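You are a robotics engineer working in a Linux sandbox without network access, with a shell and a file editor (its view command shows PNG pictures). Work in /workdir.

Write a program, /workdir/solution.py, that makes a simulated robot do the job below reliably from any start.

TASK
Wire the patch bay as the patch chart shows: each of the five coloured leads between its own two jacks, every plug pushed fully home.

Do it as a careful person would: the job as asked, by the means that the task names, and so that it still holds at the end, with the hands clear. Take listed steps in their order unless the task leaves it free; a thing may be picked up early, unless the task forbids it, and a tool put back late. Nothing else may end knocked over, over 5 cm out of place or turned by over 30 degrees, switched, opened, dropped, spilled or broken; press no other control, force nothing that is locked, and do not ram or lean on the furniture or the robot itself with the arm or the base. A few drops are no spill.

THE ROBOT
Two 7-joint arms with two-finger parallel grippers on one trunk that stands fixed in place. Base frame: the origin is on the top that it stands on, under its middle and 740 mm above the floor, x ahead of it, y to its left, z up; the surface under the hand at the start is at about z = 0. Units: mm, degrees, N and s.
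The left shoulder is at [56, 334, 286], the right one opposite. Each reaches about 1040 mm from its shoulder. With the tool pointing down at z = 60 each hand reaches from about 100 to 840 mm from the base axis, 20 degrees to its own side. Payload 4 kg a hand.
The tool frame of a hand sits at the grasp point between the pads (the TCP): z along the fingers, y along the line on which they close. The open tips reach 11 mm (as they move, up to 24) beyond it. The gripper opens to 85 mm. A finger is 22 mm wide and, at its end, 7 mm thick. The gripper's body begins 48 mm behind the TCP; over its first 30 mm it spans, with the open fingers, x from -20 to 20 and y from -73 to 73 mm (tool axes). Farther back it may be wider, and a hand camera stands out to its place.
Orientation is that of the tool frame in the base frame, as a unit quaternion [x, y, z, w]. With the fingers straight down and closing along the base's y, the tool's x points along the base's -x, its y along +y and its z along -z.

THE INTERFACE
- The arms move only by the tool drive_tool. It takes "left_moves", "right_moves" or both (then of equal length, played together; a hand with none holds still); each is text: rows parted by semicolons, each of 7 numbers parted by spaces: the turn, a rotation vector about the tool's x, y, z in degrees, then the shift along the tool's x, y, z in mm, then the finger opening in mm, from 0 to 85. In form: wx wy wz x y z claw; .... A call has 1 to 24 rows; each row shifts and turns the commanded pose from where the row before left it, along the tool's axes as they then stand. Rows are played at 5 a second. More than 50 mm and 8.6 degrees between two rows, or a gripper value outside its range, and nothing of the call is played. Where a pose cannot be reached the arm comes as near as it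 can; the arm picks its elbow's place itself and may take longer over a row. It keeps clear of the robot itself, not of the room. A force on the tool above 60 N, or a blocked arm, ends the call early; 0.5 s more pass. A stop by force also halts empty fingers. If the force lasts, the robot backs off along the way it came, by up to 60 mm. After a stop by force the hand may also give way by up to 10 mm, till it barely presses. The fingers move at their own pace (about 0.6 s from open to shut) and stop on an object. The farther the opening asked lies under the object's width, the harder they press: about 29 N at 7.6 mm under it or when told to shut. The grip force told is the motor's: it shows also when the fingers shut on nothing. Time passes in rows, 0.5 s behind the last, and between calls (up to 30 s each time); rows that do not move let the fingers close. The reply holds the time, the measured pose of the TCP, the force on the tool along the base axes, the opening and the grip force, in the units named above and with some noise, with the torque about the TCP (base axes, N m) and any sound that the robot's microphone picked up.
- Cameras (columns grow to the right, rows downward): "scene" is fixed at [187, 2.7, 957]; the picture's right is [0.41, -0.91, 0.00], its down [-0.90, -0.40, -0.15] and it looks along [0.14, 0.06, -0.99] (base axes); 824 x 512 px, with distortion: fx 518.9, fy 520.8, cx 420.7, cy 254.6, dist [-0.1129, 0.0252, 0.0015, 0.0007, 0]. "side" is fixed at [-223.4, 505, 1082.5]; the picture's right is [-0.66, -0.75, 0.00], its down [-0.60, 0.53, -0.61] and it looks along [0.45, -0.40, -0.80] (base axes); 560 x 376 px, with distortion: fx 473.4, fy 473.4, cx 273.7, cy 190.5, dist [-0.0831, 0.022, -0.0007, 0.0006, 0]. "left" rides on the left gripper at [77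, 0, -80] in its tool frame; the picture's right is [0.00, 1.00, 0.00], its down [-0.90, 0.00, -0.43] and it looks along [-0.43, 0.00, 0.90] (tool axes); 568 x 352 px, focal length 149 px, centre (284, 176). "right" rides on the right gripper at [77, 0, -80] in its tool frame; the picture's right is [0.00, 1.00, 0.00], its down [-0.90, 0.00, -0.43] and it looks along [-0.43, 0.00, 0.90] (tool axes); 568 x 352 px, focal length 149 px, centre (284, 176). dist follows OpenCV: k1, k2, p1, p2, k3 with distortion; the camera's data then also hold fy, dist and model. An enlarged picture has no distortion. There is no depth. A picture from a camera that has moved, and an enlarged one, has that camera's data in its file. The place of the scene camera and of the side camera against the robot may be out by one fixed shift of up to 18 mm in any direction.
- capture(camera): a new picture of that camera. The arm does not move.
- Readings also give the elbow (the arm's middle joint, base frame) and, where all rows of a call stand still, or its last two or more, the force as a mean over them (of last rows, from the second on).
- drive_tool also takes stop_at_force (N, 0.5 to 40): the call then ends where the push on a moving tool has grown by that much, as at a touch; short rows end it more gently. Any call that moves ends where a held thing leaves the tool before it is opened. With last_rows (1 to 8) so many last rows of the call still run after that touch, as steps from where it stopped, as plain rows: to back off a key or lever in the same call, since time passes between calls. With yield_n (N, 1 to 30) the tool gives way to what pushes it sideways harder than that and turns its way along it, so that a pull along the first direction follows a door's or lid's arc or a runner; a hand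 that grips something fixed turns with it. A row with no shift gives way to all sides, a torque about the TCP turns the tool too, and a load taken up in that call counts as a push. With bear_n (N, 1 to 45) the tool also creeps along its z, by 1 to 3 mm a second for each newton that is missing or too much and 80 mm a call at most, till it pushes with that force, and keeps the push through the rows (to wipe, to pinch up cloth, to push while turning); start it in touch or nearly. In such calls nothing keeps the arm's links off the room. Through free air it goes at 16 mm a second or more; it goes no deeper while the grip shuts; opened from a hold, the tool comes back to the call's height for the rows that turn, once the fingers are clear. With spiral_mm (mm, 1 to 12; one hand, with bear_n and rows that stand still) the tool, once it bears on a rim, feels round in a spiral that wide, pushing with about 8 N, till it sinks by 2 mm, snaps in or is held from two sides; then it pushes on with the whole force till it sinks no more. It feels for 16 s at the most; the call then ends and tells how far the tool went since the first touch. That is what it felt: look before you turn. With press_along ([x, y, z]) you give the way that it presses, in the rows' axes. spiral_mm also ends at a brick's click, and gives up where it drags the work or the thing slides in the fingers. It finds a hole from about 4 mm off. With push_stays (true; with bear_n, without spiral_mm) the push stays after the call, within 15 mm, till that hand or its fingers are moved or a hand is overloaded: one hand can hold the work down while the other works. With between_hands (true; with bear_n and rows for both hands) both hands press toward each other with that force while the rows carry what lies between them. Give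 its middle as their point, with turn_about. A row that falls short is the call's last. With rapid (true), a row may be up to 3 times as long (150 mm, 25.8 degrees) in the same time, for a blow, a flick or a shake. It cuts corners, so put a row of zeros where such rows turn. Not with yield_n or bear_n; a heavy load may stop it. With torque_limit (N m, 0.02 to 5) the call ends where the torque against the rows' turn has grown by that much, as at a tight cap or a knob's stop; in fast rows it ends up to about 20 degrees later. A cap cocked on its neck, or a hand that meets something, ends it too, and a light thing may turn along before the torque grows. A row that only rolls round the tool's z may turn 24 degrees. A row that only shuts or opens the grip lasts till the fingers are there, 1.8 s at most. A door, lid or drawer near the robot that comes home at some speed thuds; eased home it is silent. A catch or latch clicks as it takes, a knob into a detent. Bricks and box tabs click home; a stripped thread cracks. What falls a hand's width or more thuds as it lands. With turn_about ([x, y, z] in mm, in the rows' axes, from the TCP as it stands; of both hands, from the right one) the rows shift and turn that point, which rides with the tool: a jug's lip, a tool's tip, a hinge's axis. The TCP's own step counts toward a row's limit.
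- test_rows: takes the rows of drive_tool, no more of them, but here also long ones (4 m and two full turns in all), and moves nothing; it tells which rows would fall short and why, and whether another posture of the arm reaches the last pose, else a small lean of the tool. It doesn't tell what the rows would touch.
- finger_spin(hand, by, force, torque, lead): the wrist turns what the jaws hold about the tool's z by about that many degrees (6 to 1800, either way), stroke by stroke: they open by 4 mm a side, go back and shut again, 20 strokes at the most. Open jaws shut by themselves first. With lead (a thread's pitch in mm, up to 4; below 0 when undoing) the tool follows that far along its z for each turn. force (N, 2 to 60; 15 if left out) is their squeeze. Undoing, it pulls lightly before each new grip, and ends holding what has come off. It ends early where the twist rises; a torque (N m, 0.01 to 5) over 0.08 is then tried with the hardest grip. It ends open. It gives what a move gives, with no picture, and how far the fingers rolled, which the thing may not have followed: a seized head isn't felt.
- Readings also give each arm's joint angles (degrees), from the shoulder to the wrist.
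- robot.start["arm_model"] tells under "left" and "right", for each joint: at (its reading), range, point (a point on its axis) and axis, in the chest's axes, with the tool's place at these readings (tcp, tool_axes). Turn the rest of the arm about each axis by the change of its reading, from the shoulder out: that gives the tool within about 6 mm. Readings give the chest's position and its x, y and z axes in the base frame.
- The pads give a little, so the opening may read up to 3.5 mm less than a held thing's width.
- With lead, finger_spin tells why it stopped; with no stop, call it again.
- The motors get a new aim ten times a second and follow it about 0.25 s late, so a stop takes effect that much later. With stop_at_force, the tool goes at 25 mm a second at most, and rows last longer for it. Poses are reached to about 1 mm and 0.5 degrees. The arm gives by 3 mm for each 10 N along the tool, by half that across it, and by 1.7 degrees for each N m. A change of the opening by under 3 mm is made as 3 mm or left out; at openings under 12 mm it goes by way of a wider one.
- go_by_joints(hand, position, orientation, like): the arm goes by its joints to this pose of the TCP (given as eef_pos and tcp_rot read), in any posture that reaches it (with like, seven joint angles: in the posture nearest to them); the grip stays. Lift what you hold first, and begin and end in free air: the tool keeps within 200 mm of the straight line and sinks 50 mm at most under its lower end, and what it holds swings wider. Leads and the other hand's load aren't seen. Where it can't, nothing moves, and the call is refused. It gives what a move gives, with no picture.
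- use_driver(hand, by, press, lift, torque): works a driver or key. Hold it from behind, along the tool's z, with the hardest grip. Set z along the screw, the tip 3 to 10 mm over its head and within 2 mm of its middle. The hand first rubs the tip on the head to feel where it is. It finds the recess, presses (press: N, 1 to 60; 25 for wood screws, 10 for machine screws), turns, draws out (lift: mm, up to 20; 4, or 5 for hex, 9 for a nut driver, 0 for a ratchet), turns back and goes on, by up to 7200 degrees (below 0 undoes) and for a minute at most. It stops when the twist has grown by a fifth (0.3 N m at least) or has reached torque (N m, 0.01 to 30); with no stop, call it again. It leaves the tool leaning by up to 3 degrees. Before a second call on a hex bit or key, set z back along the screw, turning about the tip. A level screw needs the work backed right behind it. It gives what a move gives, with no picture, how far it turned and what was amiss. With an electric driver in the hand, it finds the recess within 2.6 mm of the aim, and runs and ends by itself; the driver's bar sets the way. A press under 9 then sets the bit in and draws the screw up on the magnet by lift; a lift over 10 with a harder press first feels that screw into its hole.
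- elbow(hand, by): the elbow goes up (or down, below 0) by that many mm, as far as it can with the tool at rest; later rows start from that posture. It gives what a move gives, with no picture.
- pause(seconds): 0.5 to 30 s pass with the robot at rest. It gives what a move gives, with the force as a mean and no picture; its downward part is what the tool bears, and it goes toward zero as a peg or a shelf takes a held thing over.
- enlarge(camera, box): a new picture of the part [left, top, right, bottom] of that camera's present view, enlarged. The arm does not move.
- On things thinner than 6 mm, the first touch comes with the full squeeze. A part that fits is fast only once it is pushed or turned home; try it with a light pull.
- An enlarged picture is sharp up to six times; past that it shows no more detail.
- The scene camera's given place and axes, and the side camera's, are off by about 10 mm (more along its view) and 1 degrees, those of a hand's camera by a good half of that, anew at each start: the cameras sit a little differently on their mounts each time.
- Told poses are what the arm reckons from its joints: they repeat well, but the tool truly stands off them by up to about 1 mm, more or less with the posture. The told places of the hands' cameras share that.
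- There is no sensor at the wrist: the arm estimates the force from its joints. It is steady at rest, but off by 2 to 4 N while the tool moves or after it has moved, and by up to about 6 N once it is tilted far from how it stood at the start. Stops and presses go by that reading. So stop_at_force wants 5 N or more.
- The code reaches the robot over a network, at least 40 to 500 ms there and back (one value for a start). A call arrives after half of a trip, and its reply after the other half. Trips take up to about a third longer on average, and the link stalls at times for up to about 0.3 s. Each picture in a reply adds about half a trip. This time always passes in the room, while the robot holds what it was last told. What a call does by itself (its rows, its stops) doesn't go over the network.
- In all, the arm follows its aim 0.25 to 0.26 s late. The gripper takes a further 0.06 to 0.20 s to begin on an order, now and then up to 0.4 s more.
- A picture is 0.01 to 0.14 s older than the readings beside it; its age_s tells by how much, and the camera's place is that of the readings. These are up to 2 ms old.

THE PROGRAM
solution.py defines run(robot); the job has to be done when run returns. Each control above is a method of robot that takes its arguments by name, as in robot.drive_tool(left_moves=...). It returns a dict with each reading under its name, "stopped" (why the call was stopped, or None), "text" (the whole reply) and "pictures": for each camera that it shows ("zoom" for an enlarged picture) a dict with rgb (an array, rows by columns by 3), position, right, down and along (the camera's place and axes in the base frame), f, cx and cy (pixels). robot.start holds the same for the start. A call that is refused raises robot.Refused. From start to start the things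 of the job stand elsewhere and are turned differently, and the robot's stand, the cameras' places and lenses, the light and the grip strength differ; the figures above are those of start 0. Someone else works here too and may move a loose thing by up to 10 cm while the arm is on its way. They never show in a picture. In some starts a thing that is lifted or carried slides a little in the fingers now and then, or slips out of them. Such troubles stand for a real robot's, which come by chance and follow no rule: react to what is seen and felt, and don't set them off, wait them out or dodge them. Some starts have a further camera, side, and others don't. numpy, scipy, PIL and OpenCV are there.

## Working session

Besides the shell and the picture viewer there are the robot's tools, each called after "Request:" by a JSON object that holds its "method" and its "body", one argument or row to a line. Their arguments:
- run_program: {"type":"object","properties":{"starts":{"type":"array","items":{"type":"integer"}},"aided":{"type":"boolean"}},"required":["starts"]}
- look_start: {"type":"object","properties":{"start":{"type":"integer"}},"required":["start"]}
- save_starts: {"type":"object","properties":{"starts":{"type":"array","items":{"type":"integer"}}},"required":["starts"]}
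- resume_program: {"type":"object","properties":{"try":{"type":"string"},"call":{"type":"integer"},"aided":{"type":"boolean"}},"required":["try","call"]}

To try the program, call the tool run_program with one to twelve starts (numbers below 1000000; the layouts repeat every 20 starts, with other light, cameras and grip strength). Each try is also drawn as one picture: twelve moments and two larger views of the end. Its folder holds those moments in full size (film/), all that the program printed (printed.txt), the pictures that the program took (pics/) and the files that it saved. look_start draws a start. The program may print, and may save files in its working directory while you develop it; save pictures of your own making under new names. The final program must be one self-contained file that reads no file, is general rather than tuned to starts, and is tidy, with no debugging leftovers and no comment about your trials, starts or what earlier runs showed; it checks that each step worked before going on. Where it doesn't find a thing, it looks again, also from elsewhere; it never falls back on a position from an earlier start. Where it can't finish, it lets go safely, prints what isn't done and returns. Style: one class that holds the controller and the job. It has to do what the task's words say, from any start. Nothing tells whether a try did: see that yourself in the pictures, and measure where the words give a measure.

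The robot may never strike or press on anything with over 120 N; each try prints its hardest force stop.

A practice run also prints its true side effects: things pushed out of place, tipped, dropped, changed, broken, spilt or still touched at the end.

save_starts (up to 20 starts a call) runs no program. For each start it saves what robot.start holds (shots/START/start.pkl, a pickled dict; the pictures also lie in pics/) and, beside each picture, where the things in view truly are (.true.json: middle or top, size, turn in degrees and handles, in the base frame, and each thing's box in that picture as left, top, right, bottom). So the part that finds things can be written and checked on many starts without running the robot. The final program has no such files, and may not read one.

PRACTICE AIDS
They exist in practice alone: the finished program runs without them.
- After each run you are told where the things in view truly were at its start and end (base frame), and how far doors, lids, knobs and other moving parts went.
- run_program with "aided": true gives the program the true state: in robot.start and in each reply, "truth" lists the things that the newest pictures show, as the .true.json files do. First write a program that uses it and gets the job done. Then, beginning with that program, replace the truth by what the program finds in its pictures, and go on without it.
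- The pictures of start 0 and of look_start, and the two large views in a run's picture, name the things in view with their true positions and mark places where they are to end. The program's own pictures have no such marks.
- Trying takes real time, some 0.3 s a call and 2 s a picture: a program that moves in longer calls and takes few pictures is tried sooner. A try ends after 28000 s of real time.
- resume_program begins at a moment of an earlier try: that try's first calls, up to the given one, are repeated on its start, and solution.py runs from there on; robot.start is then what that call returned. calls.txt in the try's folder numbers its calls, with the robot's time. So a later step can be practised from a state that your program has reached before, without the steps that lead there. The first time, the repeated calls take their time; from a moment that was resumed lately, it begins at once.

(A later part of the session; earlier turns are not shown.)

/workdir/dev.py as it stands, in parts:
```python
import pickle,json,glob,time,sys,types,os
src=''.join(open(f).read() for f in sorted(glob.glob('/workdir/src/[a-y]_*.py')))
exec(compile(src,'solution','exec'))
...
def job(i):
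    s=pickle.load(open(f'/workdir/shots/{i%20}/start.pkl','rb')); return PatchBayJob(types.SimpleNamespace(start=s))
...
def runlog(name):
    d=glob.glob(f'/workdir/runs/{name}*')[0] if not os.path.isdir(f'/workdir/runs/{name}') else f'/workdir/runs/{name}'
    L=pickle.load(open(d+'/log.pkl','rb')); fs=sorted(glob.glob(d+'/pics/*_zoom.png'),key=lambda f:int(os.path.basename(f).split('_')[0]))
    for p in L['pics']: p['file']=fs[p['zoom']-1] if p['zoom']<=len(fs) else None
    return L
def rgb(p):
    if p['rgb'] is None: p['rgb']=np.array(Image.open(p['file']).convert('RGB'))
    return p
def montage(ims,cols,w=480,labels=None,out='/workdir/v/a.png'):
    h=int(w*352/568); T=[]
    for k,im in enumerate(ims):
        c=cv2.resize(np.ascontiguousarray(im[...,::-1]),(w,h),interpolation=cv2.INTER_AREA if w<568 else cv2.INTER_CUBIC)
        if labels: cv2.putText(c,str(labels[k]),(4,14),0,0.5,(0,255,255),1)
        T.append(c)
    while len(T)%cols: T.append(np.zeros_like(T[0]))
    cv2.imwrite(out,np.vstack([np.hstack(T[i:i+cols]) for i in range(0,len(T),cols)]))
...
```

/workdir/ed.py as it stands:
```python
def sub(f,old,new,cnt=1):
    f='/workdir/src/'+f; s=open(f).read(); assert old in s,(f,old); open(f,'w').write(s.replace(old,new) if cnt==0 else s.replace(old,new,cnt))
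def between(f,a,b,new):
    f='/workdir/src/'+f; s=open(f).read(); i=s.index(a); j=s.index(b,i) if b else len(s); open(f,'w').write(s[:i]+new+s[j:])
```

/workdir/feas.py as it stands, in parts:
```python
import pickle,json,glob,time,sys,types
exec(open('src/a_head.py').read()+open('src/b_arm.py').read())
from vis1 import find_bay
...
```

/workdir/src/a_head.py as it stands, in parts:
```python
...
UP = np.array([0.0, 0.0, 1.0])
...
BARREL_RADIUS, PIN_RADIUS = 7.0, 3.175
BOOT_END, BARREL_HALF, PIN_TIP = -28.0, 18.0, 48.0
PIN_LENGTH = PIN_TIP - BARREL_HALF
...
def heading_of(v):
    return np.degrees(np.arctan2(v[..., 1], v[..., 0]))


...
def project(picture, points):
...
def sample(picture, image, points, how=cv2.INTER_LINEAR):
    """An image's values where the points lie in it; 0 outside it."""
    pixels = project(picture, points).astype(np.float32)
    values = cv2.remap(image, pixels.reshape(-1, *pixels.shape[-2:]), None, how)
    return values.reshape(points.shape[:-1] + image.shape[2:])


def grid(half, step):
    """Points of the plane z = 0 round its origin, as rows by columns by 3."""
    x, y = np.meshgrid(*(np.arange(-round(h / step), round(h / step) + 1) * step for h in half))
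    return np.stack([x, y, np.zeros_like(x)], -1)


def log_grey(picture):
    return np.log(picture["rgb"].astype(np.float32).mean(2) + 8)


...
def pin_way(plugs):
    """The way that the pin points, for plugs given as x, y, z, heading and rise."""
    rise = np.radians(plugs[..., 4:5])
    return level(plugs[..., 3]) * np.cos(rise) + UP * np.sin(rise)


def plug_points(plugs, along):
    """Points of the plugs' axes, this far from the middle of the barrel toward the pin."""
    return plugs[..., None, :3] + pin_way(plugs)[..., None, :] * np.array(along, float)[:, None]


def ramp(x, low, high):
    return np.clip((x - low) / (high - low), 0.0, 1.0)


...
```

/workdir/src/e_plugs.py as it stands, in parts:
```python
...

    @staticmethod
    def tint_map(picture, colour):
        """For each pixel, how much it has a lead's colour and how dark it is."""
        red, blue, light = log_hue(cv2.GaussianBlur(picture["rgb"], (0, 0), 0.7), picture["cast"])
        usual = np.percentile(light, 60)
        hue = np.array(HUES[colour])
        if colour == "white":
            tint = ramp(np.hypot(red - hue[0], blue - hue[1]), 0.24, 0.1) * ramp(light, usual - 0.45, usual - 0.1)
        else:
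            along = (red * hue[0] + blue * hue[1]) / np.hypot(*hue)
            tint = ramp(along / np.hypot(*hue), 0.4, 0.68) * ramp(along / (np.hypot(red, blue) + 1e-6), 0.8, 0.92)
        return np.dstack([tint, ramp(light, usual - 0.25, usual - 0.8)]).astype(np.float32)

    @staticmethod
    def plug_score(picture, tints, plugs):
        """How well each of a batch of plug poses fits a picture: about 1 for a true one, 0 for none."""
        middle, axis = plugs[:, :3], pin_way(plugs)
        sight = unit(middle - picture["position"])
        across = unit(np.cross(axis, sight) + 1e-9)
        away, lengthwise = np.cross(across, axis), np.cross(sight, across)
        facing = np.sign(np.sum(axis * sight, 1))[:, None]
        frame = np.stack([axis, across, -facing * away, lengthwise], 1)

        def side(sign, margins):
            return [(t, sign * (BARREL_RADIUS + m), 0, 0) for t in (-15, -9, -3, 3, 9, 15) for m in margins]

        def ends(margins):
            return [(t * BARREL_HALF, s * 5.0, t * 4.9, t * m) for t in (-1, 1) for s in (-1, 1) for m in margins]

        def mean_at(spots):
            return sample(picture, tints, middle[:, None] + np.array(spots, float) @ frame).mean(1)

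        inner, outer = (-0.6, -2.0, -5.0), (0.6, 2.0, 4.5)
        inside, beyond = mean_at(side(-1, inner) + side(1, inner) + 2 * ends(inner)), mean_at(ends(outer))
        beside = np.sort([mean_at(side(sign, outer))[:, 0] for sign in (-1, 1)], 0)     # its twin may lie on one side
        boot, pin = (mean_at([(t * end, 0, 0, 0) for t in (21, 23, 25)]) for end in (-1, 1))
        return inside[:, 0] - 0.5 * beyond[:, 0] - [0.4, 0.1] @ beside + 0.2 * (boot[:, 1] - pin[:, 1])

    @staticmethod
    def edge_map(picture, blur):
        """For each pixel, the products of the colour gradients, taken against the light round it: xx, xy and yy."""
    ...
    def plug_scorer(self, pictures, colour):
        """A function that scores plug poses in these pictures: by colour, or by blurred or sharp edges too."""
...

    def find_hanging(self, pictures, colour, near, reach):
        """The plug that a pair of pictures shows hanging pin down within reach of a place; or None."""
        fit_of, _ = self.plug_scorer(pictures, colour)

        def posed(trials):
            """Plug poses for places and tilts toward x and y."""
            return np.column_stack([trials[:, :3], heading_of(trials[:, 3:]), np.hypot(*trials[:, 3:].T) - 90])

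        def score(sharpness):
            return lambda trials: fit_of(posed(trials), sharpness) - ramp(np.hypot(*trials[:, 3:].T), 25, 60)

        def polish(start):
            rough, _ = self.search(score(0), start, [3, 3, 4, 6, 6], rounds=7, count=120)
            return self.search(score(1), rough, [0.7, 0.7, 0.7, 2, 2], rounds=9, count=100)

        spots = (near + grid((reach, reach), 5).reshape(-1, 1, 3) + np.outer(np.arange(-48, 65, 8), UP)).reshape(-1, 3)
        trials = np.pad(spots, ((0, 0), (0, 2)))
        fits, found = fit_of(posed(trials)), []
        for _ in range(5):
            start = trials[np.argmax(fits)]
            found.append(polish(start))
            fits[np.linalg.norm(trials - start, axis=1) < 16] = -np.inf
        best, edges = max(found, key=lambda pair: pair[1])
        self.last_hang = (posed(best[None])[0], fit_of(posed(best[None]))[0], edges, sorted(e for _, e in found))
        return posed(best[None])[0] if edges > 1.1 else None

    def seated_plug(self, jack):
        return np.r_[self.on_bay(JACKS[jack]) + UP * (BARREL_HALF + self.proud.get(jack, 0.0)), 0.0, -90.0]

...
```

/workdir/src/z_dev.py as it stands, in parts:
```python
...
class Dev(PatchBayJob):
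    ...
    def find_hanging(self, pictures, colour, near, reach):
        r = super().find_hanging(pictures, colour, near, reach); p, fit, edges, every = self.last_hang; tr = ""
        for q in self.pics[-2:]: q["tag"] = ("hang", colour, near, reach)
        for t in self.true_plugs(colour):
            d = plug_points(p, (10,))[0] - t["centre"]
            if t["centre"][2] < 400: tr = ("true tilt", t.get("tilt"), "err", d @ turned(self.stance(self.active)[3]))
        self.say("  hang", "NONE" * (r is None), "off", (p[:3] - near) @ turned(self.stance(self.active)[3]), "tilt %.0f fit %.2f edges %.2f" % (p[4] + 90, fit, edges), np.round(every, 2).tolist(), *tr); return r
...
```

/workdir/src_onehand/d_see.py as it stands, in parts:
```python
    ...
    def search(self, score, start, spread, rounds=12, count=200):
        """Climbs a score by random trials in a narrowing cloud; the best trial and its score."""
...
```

```bash
cd /workdir; cat > t_hang.py <<'E'
from dev import *
def cases(names):
    for name in names:
        P=[p for p in runlog(name)['pics'] if isinstance(p['tag'],tuple) and p['tag'][0]=='hang']
        for a,b in zip(P[::2],P[1::2]):
            _,colour,near,reach=b['tag'][:4]
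            T=[t for t in b['truth'] or [] if t['name']==colour+' plug']
            T=min(T,key=lambda t:np.linalg.norm(t['centre']-near),default=None)
            yield name,[rgb(a),rgb(b)],colour,near,reach,T
if __name__=='__main__':
    J=job(1)
    for name,pics,colour,near,reach,T in cases(sys.argv[1:]):
        t0=time.time(); r=J.find_hanging(pics,colour,near,reach); p,fit,edges,every=J.last_hang
        print(name[-7:],pics[1]['call'],colour,reach,'NONE'*(r is None),'tilt %.0f/%s fit %.2f edges %.2f'%(p[4]+90,T and T['tilt'],fit,edges),np.round(every,2).tolist(),'err',T and plug_points(p,(10,))[0]-T['centre'],'%.1fs'%(time.time()-t0))
E
cat > /tmp/s.py <<'E'
import sys; sys.path.insert(0,'/workdir')
from t_hang import *
ims=[];lab=[]
J=job(1)
for name,pics,colour,near,reach,T in cases(['019_start21']):
    if colour=='white' and pics[1]['call'] in (265,325,338,373,394,416):
        p=pics[1]; im=p['rgb'].copy(); c=project(p,np.array(T['centre'])); cv2.circle(im,tuple(int(x) for x in c),45,(255,0,255),1)
        ims+= [im,np.repeat((J.tint_map(p,'white')[...,:1]*255).astype(np.uint8),3,2)]; lab+=[p['call']]*2
montage(ims,4,480,lab)
E
OMP_NUM_THREADS=1 python /tmp/s.py
```

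```text
(no output)
```

View /workdir/v/a.png

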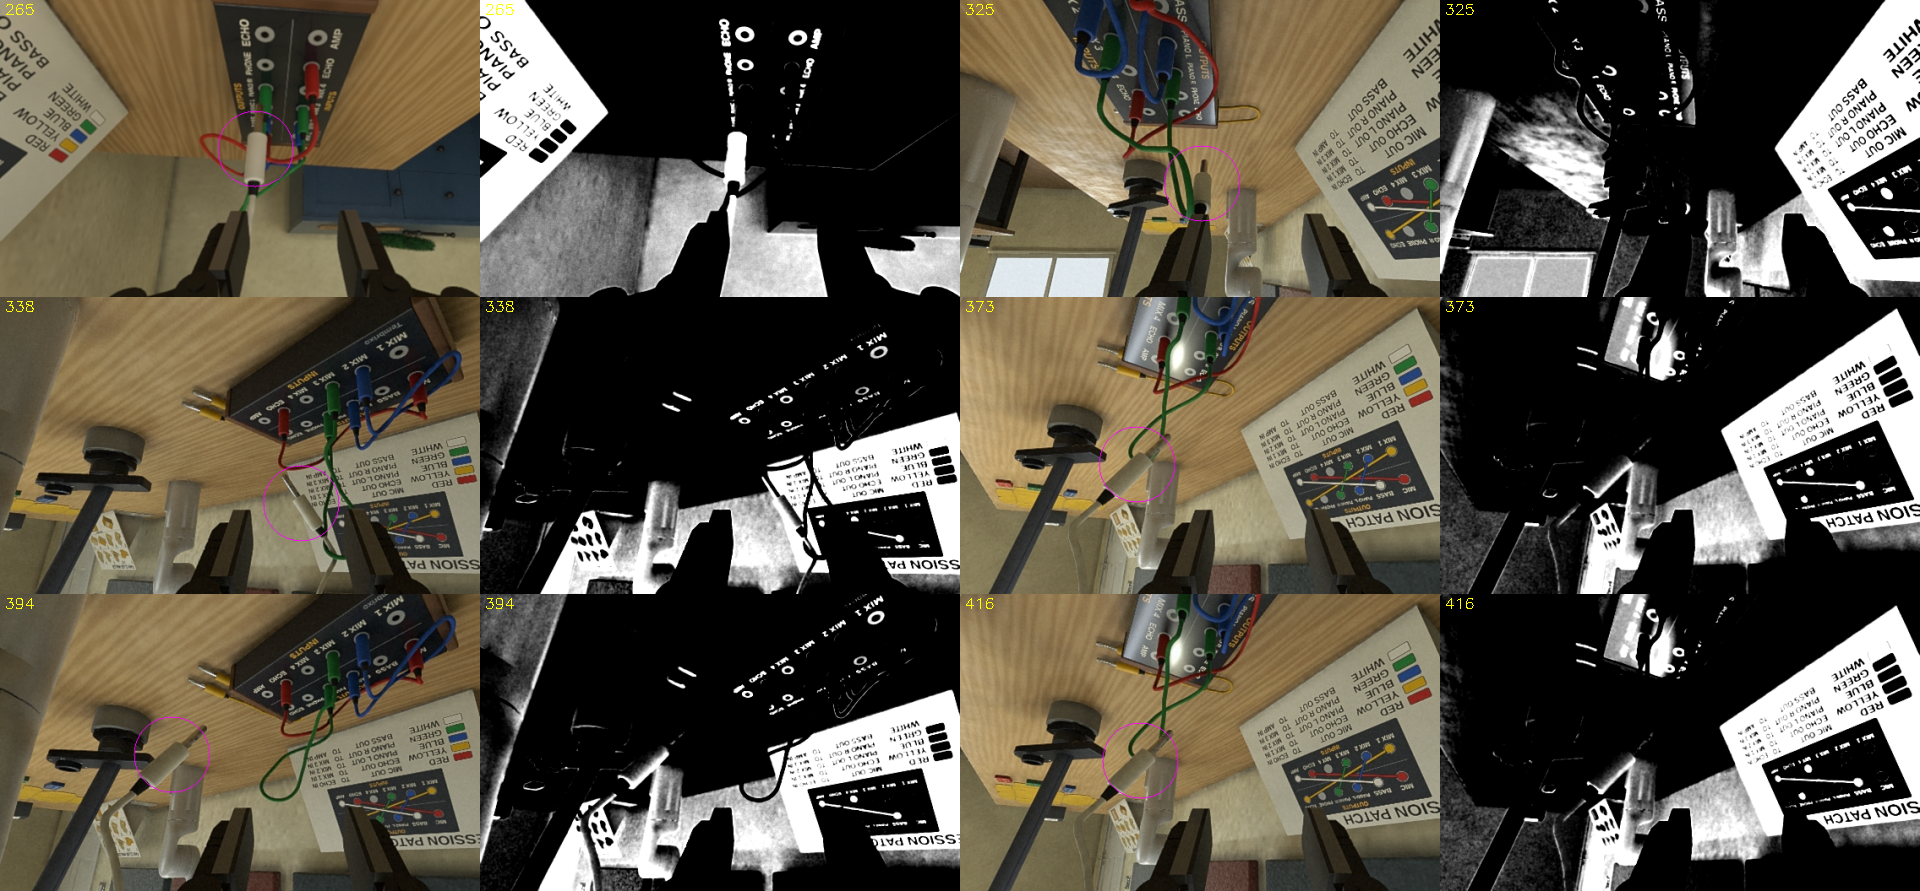

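```bash
cd /workdir; cat > /tmp/e.py <<'E'
import sys; sys.path.insert(0,'/workdir')
from ed import *
between('e_plugs.py','    def find_hanging(','    def seated_plug(','''    @staticmethod
    def boot_map(picture, place):
        """For each pixel, how much it is the middle of a dark spot as big as a plug's boot at this place."""
        grey, size = log_grey(picture), 3.0 * picture["f"] / ((place - picture["position"]) @ picture["along"])
        disc = cv2.getStructuringElement(cv2.MORPH_ELLIPSE, (int(5 * size) | 1,) * 2)
        grey = cv2.GaussianBlur(grey, (0, 0), size / 2)
        return cv2.morphologyEx(grey, cv2.MORPH_BLACKHAT, disc)

    def find_hanging(self, pictures, colour, near, reach):
        """The plug that a pair of pictures shows hanging pin down within reach of a place; or None."""
        fit_of, _ = self.plug_scorer(pictures, colour)
        boots = [self.boot_map(picture, near) for picture in pictures]

        def darkness(points):
            return np.min([sample(picture, boot, points) for picture, boot in zip(pictures, boots)], 0)

        def posed(trials):
            """Plug poses for places of the boot and tilts toward x and y."""
            plugs = np.column_stack([trials[:, :3], heading_of(trials[:, 3:]), np.hypot(*trials[:, 3:].T) - 90])
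            plugs[:, :3] -= BOOT_MIDDLE * pin_way(plugs)
            return plugs

        def score(trials, sharpness):
            return (fit_of(posed(trials), sharpness) + 0.3 * ramp(darkness(trials[None, :, :3])[0], 0.1, 0.6)
                    - ramp(np.hypot(*trials[:, 3:].T), 45, 75))

        def polish(start):
            rough, _ = self.search(lambda trials: score(trials, 0), start, [2, 2, 2, 5, 5], rounds=6, count=100)
            return self.search(lambda trials: score(trials, 1), rough, [0.7, 0.7, 0.7, 2, 2], rounds=9, count=100)

        spots = near + grid((reach, reach), 3).reshape(-1, 1, 3) + np.outer(np.arange(-0.7 * reach, reach, 3) - BOOT_MIDDLE, UP)
        darks, spots = darkness(spots).ravel(), spots.reshape(-1, 3)
        spots, darks = spots[darks > 0.15], darks[darks > 0.15]
        tilts, starts = grid((49, 49), 7).reshape(-1, 3)[:, :2], []
        while len(spots) and len(starts) < 60:
            spot = spots[np.argmax(darks)]
            trials = np.column_stack([np.tile(spot, (len(tilts), 1)), tilts])
            scores = score(trials, 0)
            starts.append((trials[np.argmax(scores)], scores.max()))
            apart = np.linalg.norm(spots - spot, axis=1) > 7
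            spots, darks = spots[apart], darks[apart]
        found = [polish(start) for start, _ in sorted(starts, key=lambda pair: -pair[1])[:6]]
        best, edges = max(found, key=lambda pair: pair[1], default=(np.r_[near, 0, 0], 0.0))
        self.last_hang = (posed(best[None])[0], fit_of(posed(best[None]))[0], edges, sorted(e for _, e in found))
        return posed(best[None])[0] if edges > 1.1 else None

''')
sub('a_head.py','BOOT_END, BARREL_HALF, PIN_TIP = -28.0, 18.0, 48.0','BOOT_END, BOOT_MIDDLE, BARREL_HALF, PIN_TIP = -28.0, -22.5, 18.0, 48.0')
E
python /tmp/e.py; OMP_NUM_THREADS=1 python t_hang.py 019_start21 019_start24
```

```text
start21 102 green 80.0  tilt 3/3 fit 1.06 edges 2.07 [1.03, 1.15, 1.16, 1.24, 1.24, 2.07] err [-0.09 -0.27 -1.02] 1.4s
start21 107 green 30.0  tilt 3/3 fit 1.13 edges 2.15 [1.91, 2.15, 2.15, 2.15, 2.15, 2.15] err [-0.59 -1.63 -0.51] 1.0s
start21 170 blue 80.0  tilt 3/3 fit 0.81 edges 1.83 [1.12, 1.13, 1.35, 1.45, 1.83, 1.83] err [-1.38 -0.44 -0.79] 1.4s
start21 217 red 80.0  tilt 48/27 fit 0.03 edges 1.18 [1.02, 1.05, 1.09, 1.11, 1.12, 1.18] err [-104.06  -37.08  -34.04] 2.4s
start21 222 red 30.0  tilt 27/27 fit 1.15 edges 2.18 [1.03, 1.17, 2.16, 2.18, 2.18, 2.18] err [-1.2   0.31 -1.25] 2.6s
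start21 265 white 80.0  tilt 3/3 fit 0.98 edges 2.37 [1.04, 1.06, 1.59, 2.37, 2.37, 2.37] err [-1.22 -0.71 -1.28] 1.8s
start21 325 white 80.0  tilt 38/39 fit 0.24 edges 1.47 [1.19, 1.21, 1.24, 1.25, 1.34, 1.47] err [-1.86 -2.27 -1.37] 2.6s
start21 338 white 80.0  tilt 33/33 fit 0.01 edges 1.75 [1.18, 1.25, 1.37, 1.56, 1.73, 1.75] err [0.84 1.77 1.23] 2.5s
start21 343 white 30.0  tilt 32/33 fit -0.08 edges 1.85 [1.05, 1.07, 1.07, 1.15, 1.15, 1.85] err [ 1.59 -0.35  0.82] 1.6s
start21 373 white 80.0  tilt 34/34 fit 0.44 edges 1.92 [1.29, 1.29, 1.92, 1.92, 1.92, 1.92] err [0.63 0.34 1.23] 2.2s
start21 384 white 80.0  tilt 33/33 fit 0.55 edges 2.03 [1.3, 1.56, 1.92, 2.03, 2.03, 2.03] err [ 0.61 -0.29  0.48] 2.5s
start21 394 white 80.0  tilt 34/34 fit 0.52 edges 1.92 [1.18, 1.26, 1.91, 1.91, 1.92, 1.92] err [2.83 3.93 2.43] 2.3s
start21 405 white 80.0  tilt 33/33 fit 0.25 edges 1.64 [1.11, 1.13, 1.21, 1.27, 1.27, 1.64] err [1.47 1.79 1.42] 2.4s
start21 416 white 80.0  tilt 34/33 fit 0.39 edges 1.77 [1.13, 1.27, 1.36, 1.77, 1.77, 1.77] err [3.02 3.39 2.15] 2.6s
start24 72 green 80.0  tilt 5/7 fit 0.77 edges 1.85 [1.38, 1.43, 1.85, 1.85, 1.85, 1.85] err [-0.79 -2.04 -1.16] 1.7s
start24 92 green 80.0  tilt 36/32 fit 0.69 edges 1.26 [0.95, 0.96, 0.99, 1.2, 1.25, 1.26] err [-2.29 11.72 -3.74] 1.6s
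start24 102 green 80.0  tilt 39/32 fit 0.84 edges 1.16 [0.96, 0.98, 1.14, 1.16, 1.16, 1.16] err [-2.45  6.45 -2.63] 1.5s
start24 107 green 30.0  tilt 32/32 fit 1.15 edges 2.01 [2.0, 2.0, 2.01, 2.01, 2.01, 2.01] err [-1.11  0.81 -1.24] 1.2s
start24 117 green 80.0  tilt 35/32 fit 0.97 edges 1.53 [0.91, 1.01, 1.01, 1.05, 1.06, 1.53] err [-0.44  0.79 -1.11] 1.7s
start24 122 green 30.0  tilt 32/32 fit 1.13 edges 2.05 [1.78, 1.95, 1.99, 2.05, 2.05, 2.05] err [-0.44 -0.14 -0.1 ] 2.2s
start24 127 green 30.0  tilt 32/32 fit 1.13 edges 2.08 [1.06, 1.8, 2.08, 2.08, 2.08, 2.08] err [-0.82 -0.25 -0.01] 1.7s
start24 132 green 30.0  tilt 32/32 fit 1.13 edges 2.03 [1.56, 2.03, 2.03, 2.03, 2.03, 2.03] err [-0.43  0.51 -0.77] 2.8s
start24 142 green 80.0  tilt 33/32 fit 1.06 edges 1.82 [1.16, 1.16, 1.17, 1.52, 1.82, 1.82] err [-0.4   0.37 -0.68] 1.9s
start24 147 green 30.0  tilt 32/32 fit 1.11 edges 1.90 [0.98, 1.29, 1.9, 1.9, 1.9, 1.9] err [-0.96  0.13 -0.23] 1.0s
start24 152 green 30.0  tilt 32/32 fit 1.13 edges 1.91 [1.24, 1.84, 1.91, 1.91, 1.91, 1.91] err [-0.68  0.98 -0.92] 1.1s
start24 157 green 30.0  tilt 32/32 fit 1.14 edges 1.93 [1.85, 1.93, 1.93, 1.93, 1.93, 1.93] err [-0.57  1.17 -1.01] 1.0s
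start24 167 green 80.0  tilt 10/32 fit 0.54 edges 1.17 [0.93, 0.93, 0.96, 0.97, 1.09, 1.17] err [  5.44 -13.68   5.42] 1.3s
start24 172 green 30.0  tilt 32/32 fit 1.14 edges 1.94 [1.78, 1.94, 1.94, 1.94, 1.94, 1.94] err [-0.95  0.53 -0.57] 1.3s
start24 221 blue 80.0  tilt 4/4 fit 0.69 edges 2.03 [1.42, 1.42, 1.42, 2.02, 2.03, 2.03] err [-1.49 -2.04 -1.62] 1.4s
start24 226 blue 30.0  tilt 3/4 fit 0.80 edges 2.10 [1.47, 2.1, 2.1, 2.1, 2.1, 2.1] err [-1.49 -1.99 -0.78] 1.3s
```

```bash
cd /workdir; cat > /tmp/e.py <<'E'
import sys; sys.path.insert(0,'/workdir')
from ed import *
between('e_plugs.py','    @staticmethod\n    def boot_map(','    def seated_plug(','''    @staticmethod
    def spot_map(picture, image, place, radius):
        """For each pixel of an image, how much it stands out as part of a spot of about this radius at a place."""
        size = radius * picture["f"] / ((place - picture["position"]) @ picture["along"])
        disc = cv2.getStructuringElement(cv2.MORPH_ELLIPSE, (int(4 * size) | 1,) * 2)
        return cv2.morphologyEx(cv2.GaussianBlur(image, (0, 0), size / 2.5), cv2.MORPH_TOPHAT, disc)

    def find_hanging(self, pictures, colour, near, reach):
        """The plug that a pair of pictures shows hanging pin down within reach of a place; or None.

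        It is sought round the spots that both pictures show as dark as its boot or of its barrel's colour.
        """
        fit_of, tints = self.plug_scorer(pictures, colour)
        boots = [self.spot_map(picture, -log_grey(picture), near, 3.8) for picture in pictures]
        barrels = [self.spot_map(picture, tint[..., 0], near, BARREL_RADIUS + 2) for picture, tint in zip(pictures, tints)]

        def in_both(images, points):
            return np.min([sample(picture, image, points) for picture, image in zip(pictures, images)], 0)

        def posed(trials):
            """Plug poses for places and tilts toward x and y."""
            return np.column_stack([trials[:, :3], heading_of(trials[:, 3:]), np.hypot(*trials[:, 3:].T) - 90])

        def score(trials, sharpness):
            dark = in_both(boots, plug_points(posed(trials), [BOOT_MIDDLE]))[:, 0]
            return fit_of(posed(trials), sharpness) + 0.3 * ramp(dark, 0.1, 0.6) - ramp(np.hypot(*trials[:, 3:].T), 45, 75)

        def polish(start):
            rough, _ = self.search(lambda trials: score(trials, 0), start, [2, 2, 3, 5, 5], rounds=6, count=100)
            return self.search(lambda trials: score(trials, 1), rough, [0.7, 0.7, 0.7, 2, 2], rounds=9, count=100)

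        tilted = np.pad(grid((49, 49), 7).reshape(-1, 3)[:, :2], ((0, 0), (3, 0)))
        space = near + grid((reach, reach), 3).reshape(-1, 1, 3) + np.outer(np.arange(-0.7 * reach, reach, 3), UP)
        starts = []
        for images, along, count in ((boots, BOOT_MIDDLE, 50), (barrels, 0.0, 30)):
            spots, marks = (space - along * UP).reshape(-1, 3), in_both(images, space - along * UP).ravel()
            for _ in range(count):
                spots, marks = spots[marks > 0.15], marks[marks > 0.15]
                if len(spots):
                    spot = spots[np.argmax(marks)]
                    trials = np.column_stack([spot - along * pin_way(posed(tilted)), tilted[:, 3:]])
                    scores = score(trials, 0)
                    starts.append((trials[np.argmax(scores)], scores.max()))
                    marks[np.linalg.norm(spots - spot, axis=1) < 7] = 0.0
        found = [polish(start) for start, _ in sorted(starts, key=lambda pair: -pair[1])[:6]]
        best, plainness = max(found, key=lambda pair: pair[1], default=(np.r_[near, 0, 0], 0.0))
        self.last_hang = (posed(best[None])[0], fit_of(posed(best[None]))[0], plainness, sorted(e for _, e in found))
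        return posed(best[None])[0] if plainness > 1.3 else None

''')
E
python /tmp/e.py; OMP_NUM_THREADS=1 python t_hang.py 019_start21 019_start24
```

```text
start21 102 green 80.0  tilt 3/3 fit 1.06 edges 2.07 [2.06, 2.06, 2.06, 2.06, 2.07, 2.07] err [-0.12 -0.4  -0.95] 3.1s
start21 107 green 30.0  tilt 3/3 fit 1.13 edges 2.16 [2.15, 2.16, 2.16, 2.16, 2.16, 2.16] err [-0.61 -1.63 -0.5 ] 2.9s
start21 170 blue 80.0  tilt 3/3 fit 0.81 edges 1.83 [1.22, 1.36, 1.44, 1.83, 1.83, 1.83] err [-1.37 -0.42 -0.81] 3.2s
start21 217 red 80.0  tilt 29/27 fit 1.02 edges 1.72 [1.11, 1.49, 1.67, 1.72, 1.72, 1.72] err [-2.73 -3.47  0.94] 3.0s
start21 222 red 30.0  tilt 27/27 fit 1.15 edges 2.18 [1.13, 2.18, 2.18, 2.18, 2.18, 2.18] err [-1.21  0.25 -1.19] 3.6s
start21 265 white 80.0  tilt 3/3 fit 0.98 edges 2.37 [1.59, 2.37, 2.37, 2.37, 2.37, 2.37] err [-1.22 -0.72 -1.3 ] 3.2s
start21 325 white 80.0  tilt 38/39 fit 0.23 edges 1.46 [1.19, 1.2, 1.22, 1.22, 1.34, 1.46] err [-1.5  -1.73 -1.22] 2.0s
start21 338 white 80.0  tilt 33/33 fit 0.01 edges 1.75 [1.19, 1.2, 1.37, 1.75, 1.75, 1.75] err [0.87 1.81 1.28] 1.9s
start21 343 white 30.0  tilt 33/33 fit -0.08 edges 1.85 [1.05, 1.09, 1.09, 1.15, 1.15, 1.85] err [ 1.6  -0.41  0.82] 2.2s
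start21 373 white 80.0  tilt 34/34 fit 0.44 edges 1.92 [1.29, 1.3, 1.92, 1.92, 1.92, 1.92] err [0.62 0.33 1.19] 2.4s
start21 384 white 80.0  tilt 33/33 fit 0.55 edges 2.03 [1.37, 1.61, 2.03, 2.03, 2.03, 2.03] err [ 0.64 -0.23  0.51] 3.2s
start21 394 white 80.0  tilt 34/34 fit 0.51 edges 1.92 [1.18, 1.25, 1.92, 1.92, 1.92, 1.92] err [2.86 3.88 2.45] 3.3s
start21 405 white 80.0  tilt 33/33 fit 0.24 edges 1.65 [1.1, 1.11, 1.21, 1.27, 1.27, 1.65] err [1.43 1.66 1.33] 2.7s
start21 416 white 80.0  tilt 34/33 fit 0.39 edges 1.77 [1.16, 1.28, 1.29, 1.77, 1.77, 1.77] err [3.07 3.66 2.25] 1.8s
start24 72 green 80.0  tilt 5/7 fit 0.77 edges 1.85 [1.85, 1.85, 1.85, 1.85, 1.85, 1.85] err [-0.81 -2.02 -1.14] 1.8s
start24 92 green 80.0  tilt 33/32 fit 0.93 edges 1.48 [0.96, 1.14, 1.2, 1.26, 1.48, 1.48] err [-0.82  1.62 -0.97] 1.7s
start24 102 green 80.0  tilt 32/32 fit 0.98 edges 1.49 [1.15, 1.15, 1.15, 1.15, 1.49, 1.49] err [-1.1   0.82 -1.06] 1.7s
start24 107 green 30.0  tilt 32/32 fit 1.15 edges 2.01 [2.0, 2.0, 2.0, 2.0, 2.0, 2.01] err [-1.12  0.79 -1.22] 1.7s
start24 117 green 80.0  tilt 35/32 fit 0.97 edges 1.53 [1.01, 1.53, 1.53, 1.53, 1.53, 1.53] err [-0.44  0.67 -1.07] 1.7s
start24 122 green 30.0  tilt 32/32 fit 1.13 edges 2.05 [2.04, 2.04, 2.04, 2.05, 2.05, 2.05] err [-0.46 -0.11 -0.09] 2.0s
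start24 127 green 30.0  tilt 32/32 fit 1.13 edges 2.08 [2.07, 2.08, 2.08, 2.08, 2.08, 2.08] err [-0.81 -0.2  -0.03] 2.0s
start24 132 green 30.0  tilt 32/32 fit 1.13 edges 2.03 [2.03, 2.03, 2.03, 2.03, 2.03, 2.03] err [-0.44  0.49 -0.8 ] 2.0s
start24 142 green 80.0  tilt 33/32 fit 1.07 edges 1.82 [1.16, 1.82, 1.82, 1.82, 1.82, 1.82] err [-0.39  0.63 -0.72] 1.7s
start24 147 green 30.0  tilt 32/32 fit 1.12 edges 1.90 [1.0, 1.9, 1.9, 1.9, 1.9, 1.9] err [-0.94  0.16 -0.24] 2.3s
start24 152 green 30.0  tilt 32/32 fit 1.13 edges 1.91 [1.03, 1.25, 1.91, 1.91, 1.91, 1.91] err [-0.71  0.89 -0.83] 2.0s
start24 157 green 30.0  tilt 32/32 fit 1.14 edges 1.93 [1.02, 1.93, 1.93, 1.93, 1.93, 1.93] err [-0.61  1.03 -0.93] 2.1s
start24 167 green 80.0  tilt 32/32 fit 0.96 edges 1.44 [1.17, 1.2, 1.28, 1.35, 1.44, 1.44] err [-1.13  1.35 -0.85] 2.8s
start24 172 green 30.0  tilt 32/32 fit 1.14 edges 1.94 [1.13, 1.94, 1.94, 1.94, 1.94, 1.94] err [-0.95  0.55 -0.6 ] 2.7s
start24 221 blue 80.0  tilt 4/4 fit 0.69 edges 2.03 [1.42, 1.43, 1.45, 2.03, 2.03, 2.03] err [-1.42 -1.94 -1.59] 1.9s
start24 226 blue 30.0  tilt 3/4 fit 0.80 edges 2.12 [1.39, 1.46, 2.12, 2.12, 2.12, 2.12] err [-1.49 -1.96 -0.75] 2.2s
```

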